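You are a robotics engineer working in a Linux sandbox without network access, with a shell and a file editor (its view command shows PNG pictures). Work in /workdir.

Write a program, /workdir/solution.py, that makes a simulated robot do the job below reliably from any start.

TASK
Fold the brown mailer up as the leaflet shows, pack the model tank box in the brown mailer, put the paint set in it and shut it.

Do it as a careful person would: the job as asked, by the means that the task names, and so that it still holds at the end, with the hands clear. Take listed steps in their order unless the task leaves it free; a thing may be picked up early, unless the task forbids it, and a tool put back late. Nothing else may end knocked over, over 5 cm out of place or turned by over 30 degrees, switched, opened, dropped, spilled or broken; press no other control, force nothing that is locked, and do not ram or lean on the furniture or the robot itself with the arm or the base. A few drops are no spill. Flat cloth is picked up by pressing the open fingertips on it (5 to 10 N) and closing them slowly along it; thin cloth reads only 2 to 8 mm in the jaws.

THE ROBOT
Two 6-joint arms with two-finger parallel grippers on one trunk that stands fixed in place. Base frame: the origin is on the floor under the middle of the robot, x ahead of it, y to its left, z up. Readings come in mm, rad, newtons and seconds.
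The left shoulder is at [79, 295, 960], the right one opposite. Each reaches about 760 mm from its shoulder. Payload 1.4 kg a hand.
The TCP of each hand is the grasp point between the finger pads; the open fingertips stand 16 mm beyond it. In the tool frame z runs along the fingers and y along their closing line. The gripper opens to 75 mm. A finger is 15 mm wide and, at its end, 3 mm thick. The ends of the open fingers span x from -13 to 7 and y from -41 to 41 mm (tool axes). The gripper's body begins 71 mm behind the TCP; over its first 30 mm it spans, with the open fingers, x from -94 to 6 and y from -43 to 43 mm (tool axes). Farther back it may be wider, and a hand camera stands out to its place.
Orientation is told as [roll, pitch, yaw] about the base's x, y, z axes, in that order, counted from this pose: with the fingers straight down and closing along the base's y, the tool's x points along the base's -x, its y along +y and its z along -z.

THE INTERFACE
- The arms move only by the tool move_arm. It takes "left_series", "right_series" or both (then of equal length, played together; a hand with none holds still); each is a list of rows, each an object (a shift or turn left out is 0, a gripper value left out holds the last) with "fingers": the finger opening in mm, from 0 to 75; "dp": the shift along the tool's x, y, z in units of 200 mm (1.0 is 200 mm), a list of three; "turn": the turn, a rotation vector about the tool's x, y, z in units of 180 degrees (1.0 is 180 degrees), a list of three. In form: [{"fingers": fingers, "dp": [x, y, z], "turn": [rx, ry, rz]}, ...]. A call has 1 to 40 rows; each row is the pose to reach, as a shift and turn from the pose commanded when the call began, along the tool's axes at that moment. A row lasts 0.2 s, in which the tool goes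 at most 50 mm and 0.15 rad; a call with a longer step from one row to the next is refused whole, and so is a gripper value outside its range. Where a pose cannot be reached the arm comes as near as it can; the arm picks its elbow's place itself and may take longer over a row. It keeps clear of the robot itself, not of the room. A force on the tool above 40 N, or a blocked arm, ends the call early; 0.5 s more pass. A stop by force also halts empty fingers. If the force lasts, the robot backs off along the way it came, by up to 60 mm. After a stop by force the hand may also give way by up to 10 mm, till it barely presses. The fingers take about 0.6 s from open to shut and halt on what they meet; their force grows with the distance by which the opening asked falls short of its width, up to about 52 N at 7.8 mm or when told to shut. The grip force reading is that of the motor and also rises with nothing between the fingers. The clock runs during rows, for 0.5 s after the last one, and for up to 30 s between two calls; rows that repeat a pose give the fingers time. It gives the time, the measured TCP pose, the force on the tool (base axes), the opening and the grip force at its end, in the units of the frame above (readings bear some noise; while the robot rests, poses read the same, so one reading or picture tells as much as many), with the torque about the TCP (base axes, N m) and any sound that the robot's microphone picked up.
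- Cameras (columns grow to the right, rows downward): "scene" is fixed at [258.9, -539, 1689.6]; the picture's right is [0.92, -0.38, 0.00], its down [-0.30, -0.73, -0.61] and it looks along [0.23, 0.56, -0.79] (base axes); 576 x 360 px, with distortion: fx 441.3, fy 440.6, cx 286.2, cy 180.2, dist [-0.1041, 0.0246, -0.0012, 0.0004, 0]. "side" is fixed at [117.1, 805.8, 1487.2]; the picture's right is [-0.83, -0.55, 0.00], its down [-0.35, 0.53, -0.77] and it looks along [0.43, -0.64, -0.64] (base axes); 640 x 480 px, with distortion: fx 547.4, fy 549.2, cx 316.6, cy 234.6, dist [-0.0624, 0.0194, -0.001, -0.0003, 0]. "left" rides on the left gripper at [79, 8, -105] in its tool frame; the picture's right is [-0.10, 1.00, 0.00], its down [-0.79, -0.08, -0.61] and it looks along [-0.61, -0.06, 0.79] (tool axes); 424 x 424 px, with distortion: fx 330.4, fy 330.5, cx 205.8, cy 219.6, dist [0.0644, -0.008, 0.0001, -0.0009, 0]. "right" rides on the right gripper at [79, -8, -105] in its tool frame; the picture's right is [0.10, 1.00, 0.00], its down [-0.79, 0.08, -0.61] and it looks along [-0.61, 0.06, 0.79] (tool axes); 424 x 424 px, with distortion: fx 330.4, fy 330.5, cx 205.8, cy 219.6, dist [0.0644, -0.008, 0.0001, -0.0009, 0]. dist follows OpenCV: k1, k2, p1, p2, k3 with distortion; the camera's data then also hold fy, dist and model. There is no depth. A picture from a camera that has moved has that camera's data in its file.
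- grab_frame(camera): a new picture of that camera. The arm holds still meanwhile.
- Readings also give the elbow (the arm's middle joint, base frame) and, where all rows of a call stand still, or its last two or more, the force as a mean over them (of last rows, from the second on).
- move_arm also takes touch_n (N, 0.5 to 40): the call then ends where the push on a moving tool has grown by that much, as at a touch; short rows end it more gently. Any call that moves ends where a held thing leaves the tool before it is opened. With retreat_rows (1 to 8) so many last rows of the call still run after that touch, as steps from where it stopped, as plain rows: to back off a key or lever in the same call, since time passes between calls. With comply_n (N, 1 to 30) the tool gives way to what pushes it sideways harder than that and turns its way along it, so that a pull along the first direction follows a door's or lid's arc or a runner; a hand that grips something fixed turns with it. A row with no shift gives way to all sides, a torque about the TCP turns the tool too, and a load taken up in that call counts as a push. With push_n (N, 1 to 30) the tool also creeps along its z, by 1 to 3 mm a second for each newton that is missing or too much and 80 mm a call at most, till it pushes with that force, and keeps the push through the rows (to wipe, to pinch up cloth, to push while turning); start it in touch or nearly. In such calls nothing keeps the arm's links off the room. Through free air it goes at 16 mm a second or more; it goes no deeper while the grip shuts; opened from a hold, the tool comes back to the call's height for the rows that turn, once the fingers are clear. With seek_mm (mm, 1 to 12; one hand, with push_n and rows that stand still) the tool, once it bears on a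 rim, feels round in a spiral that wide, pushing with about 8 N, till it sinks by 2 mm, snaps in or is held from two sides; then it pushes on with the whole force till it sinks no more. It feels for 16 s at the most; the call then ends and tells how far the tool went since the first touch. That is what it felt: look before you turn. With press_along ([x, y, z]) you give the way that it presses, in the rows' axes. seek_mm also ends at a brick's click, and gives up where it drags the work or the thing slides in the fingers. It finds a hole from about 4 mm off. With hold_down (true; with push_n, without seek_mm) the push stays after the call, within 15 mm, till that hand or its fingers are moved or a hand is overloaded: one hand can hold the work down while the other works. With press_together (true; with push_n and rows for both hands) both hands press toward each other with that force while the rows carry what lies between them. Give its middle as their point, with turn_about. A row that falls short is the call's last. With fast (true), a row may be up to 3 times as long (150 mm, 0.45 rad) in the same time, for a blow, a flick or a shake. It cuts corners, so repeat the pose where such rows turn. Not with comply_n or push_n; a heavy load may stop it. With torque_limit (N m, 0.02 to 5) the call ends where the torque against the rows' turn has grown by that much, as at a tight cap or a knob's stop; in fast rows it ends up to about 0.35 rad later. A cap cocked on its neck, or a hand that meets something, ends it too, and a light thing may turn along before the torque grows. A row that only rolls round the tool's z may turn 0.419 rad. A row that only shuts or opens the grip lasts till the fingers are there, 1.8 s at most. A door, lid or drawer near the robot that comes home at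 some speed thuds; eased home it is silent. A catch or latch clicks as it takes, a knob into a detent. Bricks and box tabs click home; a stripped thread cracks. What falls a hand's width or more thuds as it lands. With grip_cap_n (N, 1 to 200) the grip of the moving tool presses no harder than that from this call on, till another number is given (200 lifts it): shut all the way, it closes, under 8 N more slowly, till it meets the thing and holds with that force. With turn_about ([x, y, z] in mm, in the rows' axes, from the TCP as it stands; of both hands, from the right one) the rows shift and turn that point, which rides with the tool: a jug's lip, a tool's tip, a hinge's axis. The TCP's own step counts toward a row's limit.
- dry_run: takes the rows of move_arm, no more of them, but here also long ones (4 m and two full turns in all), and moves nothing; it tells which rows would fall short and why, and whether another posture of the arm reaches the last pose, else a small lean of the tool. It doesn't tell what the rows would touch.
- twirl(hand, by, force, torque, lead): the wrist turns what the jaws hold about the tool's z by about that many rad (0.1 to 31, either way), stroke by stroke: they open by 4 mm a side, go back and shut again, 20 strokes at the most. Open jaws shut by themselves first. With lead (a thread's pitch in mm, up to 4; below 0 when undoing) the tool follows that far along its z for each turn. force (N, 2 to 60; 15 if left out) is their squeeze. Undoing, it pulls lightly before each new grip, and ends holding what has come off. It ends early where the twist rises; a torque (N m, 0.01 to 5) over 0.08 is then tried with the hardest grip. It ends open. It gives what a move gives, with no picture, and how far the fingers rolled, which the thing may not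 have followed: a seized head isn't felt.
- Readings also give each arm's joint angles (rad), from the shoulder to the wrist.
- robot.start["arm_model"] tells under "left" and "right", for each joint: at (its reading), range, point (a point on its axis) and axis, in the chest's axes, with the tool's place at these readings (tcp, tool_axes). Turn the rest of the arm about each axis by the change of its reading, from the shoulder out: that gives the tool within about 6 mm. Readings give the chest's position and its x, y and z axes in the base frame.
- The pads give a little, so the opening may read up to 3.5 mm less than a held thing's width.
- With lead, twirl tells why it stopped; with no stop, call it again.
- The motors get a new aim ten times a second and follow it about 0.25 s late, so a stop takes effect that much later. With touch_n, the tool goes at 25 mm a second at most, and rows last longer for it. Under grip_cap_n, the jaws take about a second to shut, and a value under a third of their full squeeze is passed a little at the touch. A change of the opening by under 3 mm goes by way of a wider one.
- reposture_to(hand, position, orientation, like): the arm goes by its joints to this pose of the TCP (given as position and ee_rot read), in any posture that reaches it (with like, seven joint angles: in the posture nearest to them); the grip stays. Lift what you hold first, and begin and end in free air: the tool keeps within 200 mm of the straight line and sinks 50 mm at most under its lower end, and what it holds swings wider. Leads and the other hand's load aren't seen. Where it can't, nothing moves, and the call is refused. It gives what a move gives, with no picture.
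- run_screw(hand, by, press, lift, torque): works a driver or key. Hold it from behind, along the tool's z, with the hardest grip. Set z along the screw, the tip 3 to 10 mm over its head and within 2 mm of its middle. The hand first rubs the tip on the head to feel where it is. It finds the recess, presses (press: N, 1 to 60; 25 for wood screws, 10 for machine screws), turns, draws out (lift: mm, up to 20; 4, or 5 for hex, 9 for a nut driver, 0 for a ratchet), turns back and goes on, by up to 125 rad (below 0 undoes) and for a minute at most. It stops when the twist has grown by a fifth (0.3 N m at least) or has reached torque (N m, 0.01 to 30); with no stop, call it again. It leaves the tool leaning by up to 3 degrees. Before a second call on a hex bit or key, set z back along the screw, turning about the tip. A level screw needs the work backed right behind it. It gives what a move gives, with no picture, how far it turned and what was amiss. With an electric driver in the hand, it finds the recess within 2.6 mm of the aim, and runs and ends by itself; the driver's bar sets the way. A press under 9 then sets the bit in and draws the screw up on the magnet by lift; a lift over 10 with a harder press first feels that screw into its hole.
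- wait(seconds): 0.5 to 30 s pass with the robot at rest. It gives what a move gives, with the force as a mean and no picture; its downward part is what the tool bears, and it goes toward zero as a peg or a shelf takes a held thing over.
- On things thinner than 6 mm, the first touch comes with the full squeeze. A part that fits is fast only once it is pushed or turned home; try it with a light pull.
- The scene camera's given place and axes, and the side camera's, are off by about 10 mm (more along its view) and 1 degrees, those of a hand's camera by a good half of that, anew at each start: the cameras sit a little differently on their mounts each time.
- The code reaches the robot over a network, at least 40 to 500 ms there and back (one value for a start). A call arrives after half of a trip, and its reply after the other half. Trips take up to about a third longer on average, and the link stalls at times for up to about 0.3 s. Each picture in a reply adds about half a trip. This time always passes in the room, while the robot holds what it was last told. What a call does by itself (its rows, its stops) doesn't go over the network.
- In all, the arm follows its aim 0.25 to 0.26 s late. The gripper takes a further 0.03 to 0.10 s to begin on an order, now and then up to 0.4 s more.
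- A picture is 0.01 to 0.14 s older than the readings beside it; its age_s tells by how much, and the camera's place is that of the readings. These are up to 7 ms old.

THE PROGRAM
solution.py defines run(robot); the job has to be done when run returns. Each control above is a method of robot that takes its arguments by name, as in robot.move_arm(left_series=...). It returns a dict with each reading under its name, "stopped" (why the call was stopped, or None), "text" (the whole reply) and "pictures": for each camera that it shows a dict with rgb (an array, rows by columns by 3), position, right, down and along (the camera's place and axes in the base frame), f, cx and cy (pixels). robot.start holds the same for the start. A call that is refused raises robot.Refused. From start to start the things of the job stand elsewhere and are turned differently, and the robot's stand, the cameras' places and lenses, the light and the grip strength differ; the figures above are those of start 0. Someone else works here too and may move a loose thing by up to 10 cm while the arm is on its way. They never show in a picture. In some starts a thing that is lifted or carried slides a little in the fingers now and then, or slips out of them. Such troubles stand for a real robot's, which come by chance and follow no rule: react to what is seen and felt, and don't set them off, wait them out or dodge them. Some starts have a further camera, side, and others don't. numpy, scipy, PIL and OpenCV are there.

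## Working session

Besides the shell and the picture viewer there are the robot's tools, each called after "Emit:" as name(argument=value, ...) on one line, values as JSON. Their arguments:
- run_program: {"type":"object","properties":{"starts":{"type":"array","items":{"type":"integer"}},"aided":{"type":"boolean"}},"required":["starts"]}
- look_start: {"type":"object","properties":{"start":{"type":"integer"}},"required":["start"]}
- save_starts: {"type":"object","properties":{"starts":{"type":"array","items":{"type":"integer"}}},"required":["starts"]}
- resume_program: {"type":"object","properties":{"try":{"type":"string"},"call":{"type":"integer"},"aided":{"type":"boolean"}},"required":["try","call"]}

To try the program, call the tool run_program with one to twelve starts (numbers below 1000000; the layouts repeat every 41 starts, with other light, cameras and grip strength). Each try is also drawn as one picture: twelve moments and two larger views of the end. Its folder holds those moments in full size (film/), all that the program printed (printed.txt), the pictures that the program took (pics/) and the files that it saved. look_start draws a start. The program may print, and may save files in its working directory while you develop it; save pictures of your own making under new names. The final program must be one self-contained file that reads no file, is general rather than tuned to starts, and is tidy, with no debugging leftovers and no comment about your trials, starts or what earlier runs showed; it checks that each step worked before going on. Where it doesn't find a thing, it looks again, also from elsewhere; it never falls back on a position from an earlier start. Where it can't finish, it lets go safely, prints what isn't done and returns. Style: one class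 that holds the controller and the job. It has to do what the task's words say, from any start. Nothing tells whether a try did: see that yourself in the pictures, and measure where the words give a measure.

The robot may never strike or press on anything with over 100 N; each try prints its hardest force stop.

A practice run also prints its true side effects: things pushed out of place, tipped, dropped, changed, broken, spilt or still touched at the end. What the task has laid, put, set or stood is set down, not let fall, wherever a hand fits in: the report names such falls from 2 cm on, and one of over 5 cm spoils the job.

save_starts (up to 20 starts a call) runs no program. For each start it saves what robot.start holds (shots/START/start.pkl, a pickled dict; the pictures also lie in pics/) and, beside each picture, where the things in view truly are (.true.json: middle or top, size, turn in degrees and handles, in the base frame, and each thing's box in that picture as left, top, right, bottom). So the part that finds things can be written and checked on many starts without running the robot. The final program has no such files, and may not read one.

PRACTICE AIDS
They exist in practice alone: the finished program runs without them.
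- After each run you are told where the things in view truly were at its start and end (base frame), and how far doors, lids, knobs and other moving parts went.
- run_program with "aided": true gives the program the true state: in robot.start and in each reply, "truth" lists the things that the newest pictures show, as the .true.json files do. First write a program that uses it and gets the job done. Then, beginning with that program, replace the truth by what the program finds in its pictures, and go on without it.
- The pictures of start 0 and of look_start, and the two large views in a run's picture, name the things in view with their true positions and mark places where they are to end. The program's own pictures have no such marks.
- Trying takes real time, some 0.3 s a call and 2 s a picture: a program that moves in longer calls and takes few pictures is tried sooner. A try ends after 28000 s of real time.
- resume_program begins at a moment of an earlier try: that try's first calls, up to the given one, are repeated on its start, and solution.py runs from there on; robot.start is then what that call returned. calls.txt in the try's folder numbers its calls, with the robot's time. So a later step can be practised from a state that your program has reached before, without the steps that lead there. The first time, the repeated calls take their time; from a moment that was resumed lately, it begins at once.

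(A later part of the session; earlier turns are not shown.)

Emit:
run_program(starts=[6,32,20], aided=true)

```text
start 6: the program ran to its end; ended at 444 s after 289 calls; force stops 0; side effects: none; picture: runs/062_start6/film.png
truly, at the start (base frame, mm): brown mailer middle [359.0, -21.0, 751.0], turned -83.0 degrees; model tank box middle [369.0, 354.0, 760.0], turned -59.0 degrees; brown mailer inside top [363.0, -20.0, 753.0], turned -83.0 degrees; paint set middle [631.0, -86.0, 758.0], turned -169.0 degrees; brown mailer left wall top middle [342.0, 131.0, 751.0], turned to -0.0 degrees (shut 90.0, open 0.0); brown mailer right front ear middle [292.0, -137.0, 751.0], turned to -0.0 degrees (shut 90.0, open 0.0); brown mailer left inner wall middle [338.0, 164.0, 751.0], turned to -0.0 degrees (shut 90.0, open 0.0); brown mailer left outer wall middle [346.0, 97.0, 751.0], turned to 0.0 degrees (shut 90.0, open 0.0); brown mailer right outer wall middle [373.0, -139.0, 751.0], turned to 0.0 degrees (shut 90.0, open 0.0); brown mailer left front ear middle [267.0, 77.0, 751.0], turned to -0.0 degrees (shut 90.0, open 0.0); brown mailer front wall middle [278.0, -30.0, 751.0], turned to 0.0 degrees (shut 90.0, open 0.0); brown mailer right wall top middle [377.0, -173.0, 751.0], turned to -0.0 degrees (shut 90.0, open 0.0); brown mailer right inner wall middle [381.0, -206.0, 751.0], turned to -0.0 degrees (shut 90.0, open 0.0); brown mailer left back ear middle [427.0, 95.0, 751.0], turned to 0.0 degrees (shut 90.0, open 0.0); brown mailer right back ear middle [452.0, -119.0, 751.0], turned to 0.0 degrees (shut 90.0, open 0.0); brown mailer back wall middle [441.0, -12.0, 751.0], turned to -0.0 degrees (shut 90.0, open 0.0)
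truly, at the end (base frame, mm): brown mailer middle [388.0, -20.0, 751.0], turned -94.0 degrees; model tank box middle [369.0, 354.0, 760.0], turned -59.0 degrees; brown mailer inside top [392.0, -20.0, 753.0], turned -94.0 degrees; paint set middle [672.0, -126.0, 758.0], turned -149.0 degrees; brown mailer left inner wall middle [395.0, 82.0, 817.0], turned to 71.2 degrees (shut 90.0, open 0.0); brown mailer left wall top middle [397.0, 108.0, 801.0], turned to 33.9 degrees (shut 90.0, open 0.0); brown mailer left front ear middle [351.0, 67.0, 787.0], turned to 89.3 degrees (shut 90.0, open 0.0); brown mailer left outer wall middle [395.0, 88.0, 775.0], turned to 48.9 degrees (shut 90.0, open 0.0); brown mailer left back ear middle [437.0, 64.0, 787.0], turned to 85.4 degrees (shut 90.0, open 0.0); brown mailer left lid wing middle [482.0, 70.0, 857.0], turned to 33.9 degrees (shut 90.0, open 0.0); brown mailer front wall middle [325.0, -16.0, 779.0], turned to 66.4 degrees (shut 90.0, open 0.0); brown mailer lid middle [487.0, -26.0, 852.0], turned to -0.0 degrees (shut 90.0, open 0.0); brown mailer back wall middle [453.0, -24.0, 779.0], turned to 64.7 degrees (shut 90.0, open 0.0); brown mailer tuck flap middle [520.0, -28.0, 921.0], turned to -1.3 degrees (shut 90.0, open 0.0); brown mailer right front ear middle [341.0, -103.0, 787.0], turned to 88.9 degrees (shut 90.0, open 0.0); brown mailer right inner wall middle [382.0, -123.0, 817.0], turned to 70.7 degrees (shut 90.0, open 0.0)
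truly, parts that move: brown mailer left wall top turns from 90 (shut) to 0 (open) degrees: -0 at the start, -0.4 to 64.6 on the way, 33.9 at the end; brown mailer right front ear turns from 90 (shut) to 0 (open) degrees: -0 at the start, -0.9 to 166.9 on the way, 88.9 at the end; brown mailer left inner wall turns from 90 (shut) to 0 (open) degrees: -0 at the start, -0 to 123.8 on the way, 71.2 at the end; brown mailer left outer wall turns from 90 (shut) to 0 (open) degrees: 0 at the start, 0 to 90.5 on the way, 48.9 at the end; brown mailer right outer wall turns from 90 (shut) to 0 (open) degrees: 0 at the start, -0.4 to 90.5 on the way, 48.3 at the end; brown mailer left front ear turns from 90 (shut) to 0 (open) degrees: -0 at the start, -0 to 167.3 on the way, 89.3 at the end; brown mailer front wall turns from 90 (shut) to 0 (open) degrees: 0 at the start, 0 to 130.1 on the way, 66.4 at the end; brown mailer right wall top turns from 90 (shut) to 0 (open) degrees: -0 at the start, -0 to 63.6 on the way, 34.2 at the end
1,-1) F(2,0,-1) g0.0/40 x=378
[196 t309] roll_side:934.1 l(40,-51,7) m(6,-0,2) F(7,-4,12) g2.1/52 lo=1 ro=4 rt=2 ri=2 y=-24 tilt=0
[198 t312] roll_side:941.3 r(117,-8,104) m(0,-0,-1) F(2,-1,-2) g0.0/40 ro=70 rt=7 ri=6
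[200 t315] roll_side:941.6 r(84,-9,65) m(4,-1,2) F(2,-1,3) g69.9/0 rbe=95 ro=90 rt=64 ri=36
[202 t317] roll_side:943.3 r(79,-3,35) m(-2,5,14) F(1,-2,12) g17.3/6 rfe=92 rbe=93 ri=102
[204 t320] roll_side:943.5 r(81,-3,32) m(-5,5,3) F(2,-1,-1) g13.4/7 rfe=90 rbe=90 rt=59 ri=113
[206 t322] roll_side:945.1 r(82,-3,32) m(-2,5,3) F(2,-1,1) g8.5/30 ri=120
[209 t326] roll_side:947.1 r(83,-3,30) m(-2,5,24) F(3,-4,21) g8.5/30 back=79
[214 t335] LOOK sides rbe=86 ro=52 rt=34 ri=71 y=-26
== checkpoint sider call 214
[231 t358] LOOK sides back=72 ro=50 x=372
== checkpoint heldl call 231
[234 t365] fold_ear:911.1 l(125,77,15) m(1,-4,-2) F(1,1,3) g0.1/38 
[238 t370] fold_ear:913.6 l(97,18,19) m(1,-0,3) F(2,1,0) g0.1/37 lbe=81 lw=34 ro=48
[240 t373] fold_ear:913.11 l(45,48,21) m(1,4,5) F(2,-3,1) g0.1/37 back=56 lid=0 lbe=172
[242 t377] fold_ear:915.5 l(133,21,42) m(1,-1,0) F(-1,0,-4) g0.1/37 lbe=91
[244 t381] LOOK sides back=61
[247 t386] fold_ear:911.1 l(127,-73,15) m(2,-3,-1) F(2,2,2) g0.0/36 
[250 t390] fold_ear:913.6 l(93,-14,17) m(0,-1,-0) F(3,-2,2) g0.0/36 lfe=87
[252 t393] fold_ear:913.11 l(50,-37,15) m(6,3,-1) F(2,5,-1) g0.0/36 lfe=167
[254 t396] fold_ear:915.5 l(131,-19,42) m(-1,-1,-0) F(-1,2,-2) g0.0/36 lfe=89
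[256 t399] LOOK sides 
== checkpoint earsl call 256
[259 t406] roll_side:931.1 l(231,-14,5) m(1,-5,-1) F(1,-2,6) g0.1/38 r(34,-50,34) m(-2,1,-0) F(-2,2,-0) g2.1/52 x=374 y=-28 tilt=4
[263 t409] roll_side:933.1 l(207,-9,6) m(1,-1,0) F(1,0,-1) g0.1/38 
[265 t410] roll_side:934.1 r(37,-51,28) m(3,-0,-0) F(6,-2,12) g2.1/52 lo=2 lt=1 y=-33 tilt=0
[267 t414] roll_side:941.3 l(119,-7,104) m(2,1,-1) F(2,-2,-2) g0.1/38 lo=66 lt=7 li=6
[269 t416] roll_side:941.6 l(84,-8,66) m(4,-0,3) F(3,0,5) g69.4/0 lo=90 lt=50 li=54
[271 t418] roll_side:943.3 l(77,-2,33) m(-4,6,13) F(-0,0,6) g16.7/8 lt=64 li=104
  TXT 272 stopped in row 5 (left hand): the held thing left the tool; the commanded pose is now the measured one
[274 t421] roll_side:943.5 l(79,-2,34) m(-8,6,5) F(0,0,1) g13.0/5 lt=53 li=119
[276 t423] roll_side:945.1 l(80,-3,33) m(-4,5,5) F(1,-1,2) g8.2/51 lt=55 li=124
[279 t427] roll_side:947.1 l(79,-1,26) m(-6,7,19) F(2,-3,12) g12.0/7 lt=53 li=122
[284 t436] LOOK sides lbe=85 lo=49 lt=34 li=72 y=-28
== checkpoint sidel call 284
  reposture 289
real s 794

start 32: the program ran to its end; ended at 425 s after 283 calls; force stops 0; side effects: none; picture: runs/062_start32/film.png
truly, at the start (base frame, mm): brown mailer middle [367.0, -10.0, 751.0], turned -92.0 degrees; model tank box middle [440.0, 268.0, 760.0], turned -35.0 degrees; paint set middle [568.0, -231.0, 758.0], turned -57.0 degrees; brown mailer right inner wall middle [359.0, -196.0, 751.0], turned to -0.0 degrees (shut 90.0, open 0.0); brown mailer left inner wall middle [375.0, 176.0, 751.0], turned to -0.0 degrees (shut 90.0, open 0.0); brown mailer right wall top middle [360.0, -163.0, 751.0], turned to -0.0 degrees (shut 90.0, open 0.0); brown mailer left wall top middle [373.0, 143.0, 751.0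], turned to -0.0 degrees (shut 90.0, open 0.0); brown mailer right outer wall middle [361.0, -129.0, 751.0], turned to -0.0 degrees (shut 90.0, open 0.0); brown mailer right front ear middle [281.0, -114.0, 751.0], turned to -0.0 degrees (shut 90.0, open 0.0); brown mailer left front ear middle [291.0, 101.0, 751.0], turned to -0.0 degrees (shut 90.0, open 0.0); brown mailer left outer wall middle [372.0, 109.0, 751.0], turned to -0.0 degrees (shut 90.0, open 0.0); brown mailer right back ear middle [442.0, -121.0, 751.0], turned to 0.0 degrees (shut 90.0, open 0.0)
truly, at the end (base frame, mm): brown mailer middle [385.0, -34.0, 751.0], turned -92.0 degrees; model tank box middle [440.0, 268.0, 760.0], turned -35.0 degrees; brown mailer inside top [389.0, -34.0, 753.0], turned -92.0 degrees; paint set middle [568.0, -231.0, 758.0], turned -57.0 degrees; brown mailer left front ear middle [345.0, 52.0, 787.0], turned to 89.3 degrees (shut 90.0, open 0.0); brown mailer left back ear middle [433.0, 49.0, 788.0], turned to 91.5 degrees (shut 90.0, open 0.0); brown mailer left lid wing middle [479.0, 59.0, 856.0], turned to 35.4 degrees (shut 90.0, open 0.0); brown mailer left outer wall middle [388.0, 85.0, 752.0], turned to 0.2 degrees (shut 90.0, open 0.0); brown mailer left wall top middle [389.0, 119.0, 752.0], turned to -0.1 degrees (shut 90.0, open 0.0); brown mailer left inner wall middle [390.0, 152.0, 752.0], turned to 0.3 degrees (shut 90.0, open 0.0); brown mailer front wall middle [322.0, -32.0, 779.0], turned to 66.4 degrees (shut 90.0, open 0.0); brown mailer lid middle [488.0, -37.0, 850.0], turned to 1.2 degrees (shut 90.0, open 0.0); brown mailer back wall middle [451.0, -36.0, 779.0], turned to 61.9 degrees (shut 90.0, open 0.0); brown mailer tuck flap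 middle [523.0, -38.0, 918.0], turned to -1.3 degrees (shut 90.0, open 0.0); brown mailer right wall top middle [382.0, -163.0, 801.0], turned to 33.0 degrees (shut 90.0, open 0.0); brown mailer right inner wall middle [383.0, -137.0, 818.0], turned to 70.6 degrees (shut 90.0, open 0.0)
truly, parts that move: brown mailer right inner wall turns from 90 (shut) to 0 (open) degrees: -0 at the start, -0 to 123.3 on the way, 70.6 at the end; brown mailer left inner wall turns from 90 (shut) to 0 (open) degrees: -0 at the start, -0 to 0.8 on the way, 0.3 at the end; brown mailer right wall top turns from 90 (shut) to 0 (open) degrees: -0 at the start, -0 to 64 on the way, 33 at the end; brown mailer left wall top turns from 90 (shut) to 0 (open) degrees: -0 at the start, -0.4 to 1.1 on the way, -0.1 at the end; brown mailer right outer wall turns from 90 (shut) to 0 (open) degrees: -0 at the start, -0.4 to 90.5 on the way, 48.5 at the end; brown mailer right front ear turns from 90 (shut) to 0 (open) degrees: -0 at the start, -0.9 to 165.5 on the way, 88.1 at the end; brown mailer left front ear turns from 90 (shut) to 0 (open) degrees: -0 at the start, -1.4 to 168.5 on the way, 89.3 at the end; brown mailer left outer wall turns from 90 (shut) to 0 (open) degrees: -0 at the start, -0 to 3 on the way, 0.2 at the end
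2.0/57 lo=1 ro=4 rt=2 ri=2 tilt=0
[190 t292] roll_side:941.3 r(116,-8,105) m(-1,0,-0) F(2,-0,-1) g0.0/44 ro=69 rt=7 ri=6
[192 t294] roll_side:941.6 r(85,-8,65) m(5,1,2) F(2,0,5) g70.4/0 rfe=90 rbe=95 ro=90 rt=64 ri=38
  TXT 193 stopped in row 7 (right hand): the held thing left the tool; the commanded pose is now the measured one
[195 t298] roll_side:943.3 r(79,-1,27) m(-2,8,7) F(-0,0,7) g16.4/6 rbe=89 rt=57 ri=112
  TXT 196 stopped in row 5 (right hand): the held thing left the tool; the commanded pose is now the measured one
[198 t301] roll_side:943.5 r(83,-4,30) m(-4,4,1) F(1,-0,-2) g11.6/7 front=91 back=78 rt=52 ri=122 x=379 y=-17
[200 t303] roll_side:945.1 r(84,-6,29) m(-1,2,1) F(2,-1,-1) g8.4/54 rt=56
[203 t306] roll_side:947.1 r(83,-3,19) m(-2,5,12) F(1,-1,9) g10.1/5 rt=58 ri=121
[208 t315] LOOK sides rfe=88 rbe=88 ro=52 rt=33 ri=71 y=-19
== checkpoint sider call 208
  reposture 213
[226 t343] LOOK sides back=70 x=376 y=-26
== checkpoint heldl call 226
[229 t349] fold_ear:911.1 l(125,78,15) m(2,-2,-2) F(1,-0,2) g0.0/44 
[233 t355] fold_ear:913.6 l(96,19,20) m(1,1,4) F(1,2,2) g0.0/43 lbe=80 lw=36 ro=49
[235 t358] fold_ear:913.11 l(46,50,19) m(2,5,3) F(2,-4,3) g0.0/44 front=90 back=54 lbe=172 x=378 yaw=-93
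[237 t361] fold_ear:915.5 l(132,23,43) m(0,-1,2) F(-1,-0,-2) g0.0/43 lbe=92
[239 t365] LOOK sides back=58
[242 t369] fold_ear:911.1 l(125,-74,15) m(0,-4,-2) F(1,1,3) g0.2/43 
[246 t374] fold_ear:913.6 l(93,-13,16) m(0,-1,-1) F(2,-3,1) g0.2/43 lfe=85
[248 t377] fold_ear:913.11 l(48,-39,16) m(4,2,-1) F(2,6,-2) g0.2/42 lfe=168
[250 t380] fold_ear:915.5 l(132,-19,40) m(1,-1,-2) F(-1,4,-2) g0.2/42 lfe=89
[252 t382] LOOK sides 
== checkpoint earsl call 252
[255 t390] roll_side:931.1 l(229,-12,5) m(-1,-4,-1) F(-1,-3,3) g0.0/44 r(36,-50,33) m(0,1,-1) F(-1,2,-2) g2.8/13 y=-38 tilt=2
[259 t393] roll_side:933.1 l(205,-8,6) m(-1,0,-0) F(1,2,-1) g0.0/44 
[261 t394] roll_side:934.1 r(41,-52,27) m(8,-1,-1) F(4,-2,9) g2.8/13 y=-44 tilt=0
[263 t397] roll_side:941.3 l(115,-8,108) m(-2,-0,3) F(1,-3,-2) g0.0/44 
[265 t399] roll_side:941.6 l(82,-13,58) m(2,-5,-5) F(-0,1,1) g69.8/0 
[267 t402] roll_side:943.3 l(81,-9,21) m(-0,-1,0) F(-1,-1,0) g17.6/0 lfe=79
[269 t403] roll_side:943.5 l(84,-10,26) m(-2,-2,-2) F(1,0,-0) g12.2/0 lfe=70 x=376 y=-40
[271 t405] roll_side:945.1 l(79,-9,27) m(-5,-1,-2) F(-2,-0,0) g1.8/57 back=59 lfe=90 y=-33
[274 t409] roll_side:947.1 l(78,-5,16) m(-7,3,9) F(-0,-2,6) g2.9/5 front=92
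[279 t418] LOOK sides 
== checkpoint sidel call 279
real s 749

start 20: the program ran to its end; ended at 133 s after 89 calls; force stops 0; side effects: mailer front is still touched; mailer right dust is still touched; picture: runs/062_start20/film.png
truly, at the start (base frame, mm): brown mailer middle [353.0, 33.0, 751.0], turned -95.0 degrees; model tank box middle [427.0, 425.0, 760.0], turned -105.0 degrees; brown mailer inside top [357.0, 32.0, 753.0], turned -95.0 degrees; paint set middle [647.0, -105.0, 758.0], turned 141.0 degrees; brown mailer right inner wall middle [336.0, -152.0, 751.0], turned to -0.0 degrees (shut 90.0, open 0.0); brown mailer right wall top middle [339.0, -119.0, 751.0], turned to -0.0 degrees (shut 90.0, open 0.0); brown mailer left inner wall middle [371.0, 218.0, 751.0], turned to -0.0 degrees (shut 90.0, open 0.0); brown mailer right outer wall middle [342.0, -86.0, 751.0], turned to -0.0 degrees (shut 90.0, open 0.0); brown mailer left wall top middle [368.0, 185.0, 751.0], turned to -0.0 degrees (shut 90.0, open 0.0); brown mailer right front ear middle [263.0, -67.0, 751.0], turned to -0.0 degrees (shut 90.0, open 0.0); brown mailer left front ear middle [283.0, 147.0, 751.0], turned to -0.0 degrees (shut 90.0, open 0.0); brown mailer right back ear middle [423.0, -82.0, 751.0], turned to 0.0 degrees (shut 90.0, open 0.0); brown mailer left outer wall middle [365.0, 151.0, 751.0], turned to -0.0 degrees (shut 90.0, open 0.0)
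truly, at the end (base frame, mm): brown mailer middle [360.0, 35.0, 752.0], turned -98.0 degrees; model tank box middle [427.0, 425.0, 760.0], turned -105.0 degrees; brown mailer inside top [364.0, 34.0, 753.0], turned -98.0 degrees; paint set middle [653.0, -129.0, 758.0], turned 151.0 degrees; brown mailer right lid wing middle [509.0, -83.0, 762.0], turned to 27.1 degrees (shut 90.0, open 0.0); brown mailer front wall middle [309.0, 41.0, 782.0], turned to 90.6 degrees (shut 90.0, open 0.0); brown mailer left front ear middle [324.0, 148.0, 781.0], turned to 0.0 degrees (shut 90.0, open 0.0); brown mailer left outer wall middle [376.0, 153.0, 752.0], turned to 0.8 degrees (shut 90.0, open 0.0); brown mailer right back ear middle [426.0, -82.0, 752.0], turned to 0.3 degrees (shut 90.0, open 0.0); brown mailer left wall top middle [380.0, 186.0, 752.0], turned to 1.3 degrees (shut 90.0, open 0.0); brown mailer lid middle [521.0, 13.0, 752.0], turned to -0.0 degrees (shut 90.0, open 0.0); brown mailer back wall middle [442.0, 24.0, 752.0], turned to -0.1 degrees (shut 90.0, open 0.0); brown mailer tuck flap middle [597.0, 3.0, 752.0], turned to 0.0 degrees (shut 90.0, open 0.0); brown mailer left back ear middle [454.0, 131.0, 752.0], turned to 1.3 degrees (shut 90.0, open 0.0); brown mailer left inner wall middle [385.0, 219.0, 754.0], turned to 0.0 degrees (shut 90.0, open 0.0); brown mailer right front ear middle [295.0, -65.0, 781.0], turned to 0.0 degrees (shut 90.0, open 0.0)
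truly, parts that move: brown mailer right inner wall turns from 90 (shut) to 0 (open) degrees: -0 at the start, -0 to -0 on the way, -0 at the end; brown mailer right wall top turns from 90 (shut) to 0 (open) degrees: -0 at the start, -0 to -0 on the way, -0 at the end; brown mailer left inner wall turns from 90 (shut) to 0 (open) degrees: -0 at the start, -0 to -0 on the way, 0 at the end; brown mailer right outer wall turns from 90 (shut) to 0 (open) degrees: -0 at the start, -0 to 0.4 on the way, 0.4 at the end; brown mailer left wall top turns from 90 (shut) to 0 (open) degrees: -0 at the start, -0 to 1.7 on the way, 1.3 at the end; brown mailer right front ear turns from 90 (shut) to 0 (open) degrees: -0 at the start, -0 to -0 on the way, 0 at the end; brown mailer left front ear turns from 90 (shut) to 0 (open) degrees: -0 at the start, -0 to -0 on the way, 0 at the end; brown mailer right back ear turns from 90 (shut) to 0 (open) degrees: 0 at the start, 0 to 0.3 on the way, 0.3 at the end
bias [1.1 1.7]
[24 t41] LOOK bring x=376 y=34 yaw=-93
== checkpoint placed call 25
[35 t56] rest front=10 x=378
[43 t68] rest front=22
== checkpoint pried call 43
[63 t100] LOOK front front=66 x=365
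== checkpoint front call 64
[77 t119] LOOK wing front=90 x=358 yaw=-98
[80 t125] take_wing:808.1 r(133,175,26) m(-0,-2,0) F(1,-4,2) g45.1/0 l(36,-51,15) m(2,0,3) F(-0,0,2) g2.2/50 lbe=2 lo=3 lt=2 tilt=5
[83 t129] take_wing:810.3 r(97,177,29) m(1,0,-2) F(0,0,-3) g45.1/0 
[85 t130] take_wing:811.1 l(36,-52,8) m(2,-1,2) F(5,-2,12) g2.2/51 front=93 back=2 lo=1 rw=5 x=360 tilt=2
[87 t132] take_wing:812.2 r(109,178,15) m(2,2,-2) F(1,-2,2) g12.7/0 rw=8
TROUBLE the right hand missed the lid's wing
  File "solution.py", line 1058, in script
    front(d); wing(d); back(d); sides(d)
              ~~~~^^^
  File "solution.py", line 1042, in wing
    d.hold_front('left'); d.carry_to('left',d.site(-100,358,60)); d.look('right'); d.take_wing(); d.drop_front('left'); d.st('','left'); d.sync()
                                                                                   ~~~~~~~~~~~^^
  File "solution.py", line 813, in take_wing
    self.check_grip("right", "the lid's wing")
    ~~~~~~~~~~~~~~~^^^^^^^^^^^^^^^^^^^^^^^^^^^

[89 t132] at trouble front=91 rw=27 x=360 y=35 yaw=-98
real s 211
```

```bash
cd /workdir; ls; wc -l src/*.py dev/*.py
```

```text
dev
pics
runs
shots
solution.py
src
start0
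   124 src/a_head.py
   278 src/b_arm.py
    84 src/c_model.py
   150 src/d_see.py
   316 src/e_job.py
     4 src/z_tail.py
    33 dev/cal.py
    30 dev/cal2.py
    30 dev/common.py
    53 dev/common_old.py
   242 dev/common_old2.py
    25 dev/e1.py
    25 dev/e10.py
    16 dev/e2.py
    14 dev/e3.py
    25 dev/e4.py
    24 dev/e5.py
    33 dev/e6.py
    31 dev/e7.py
    31 dev/e8.py
    22 dev/e9.py
    24 dev/fing.py
    45 dev/fitc.py
    65 dev/flat.py
    19 dev/geom.py
    68 dev/harness.py
    27 dev/kin.py
    98 dev/lib0.py
     8 dev/mk.py
    23 dev/mock.py
    14 dev/mont.py
     4 dev/rd.py
    19 dev/rect.py
    34 dev/rect2.py
    37 dev/s1.py
     7 dev/s10.py
    28 dev/s11.py
    17 dev/s12.py
    16 dev/s13.py
    17 dev/s14.py
    13 dev/s15.py
     7 dev/s16.py
    10 dev/s17.py
     9 dev/s2.py
    22 dev/s3.py
    16 dev/s4.py
     8 dev/s5.py
    10 dev/s6.py
    15 dev/s7.py
     7 dev/s8.py
    16 dev/s9.py
    14 dev/scan.py
    17 dev/survey.py
     6 dev/t1.py
     4 dev/t2.py
    16 dev/top.py
     5 dev/zoom.py
  2355 total
```

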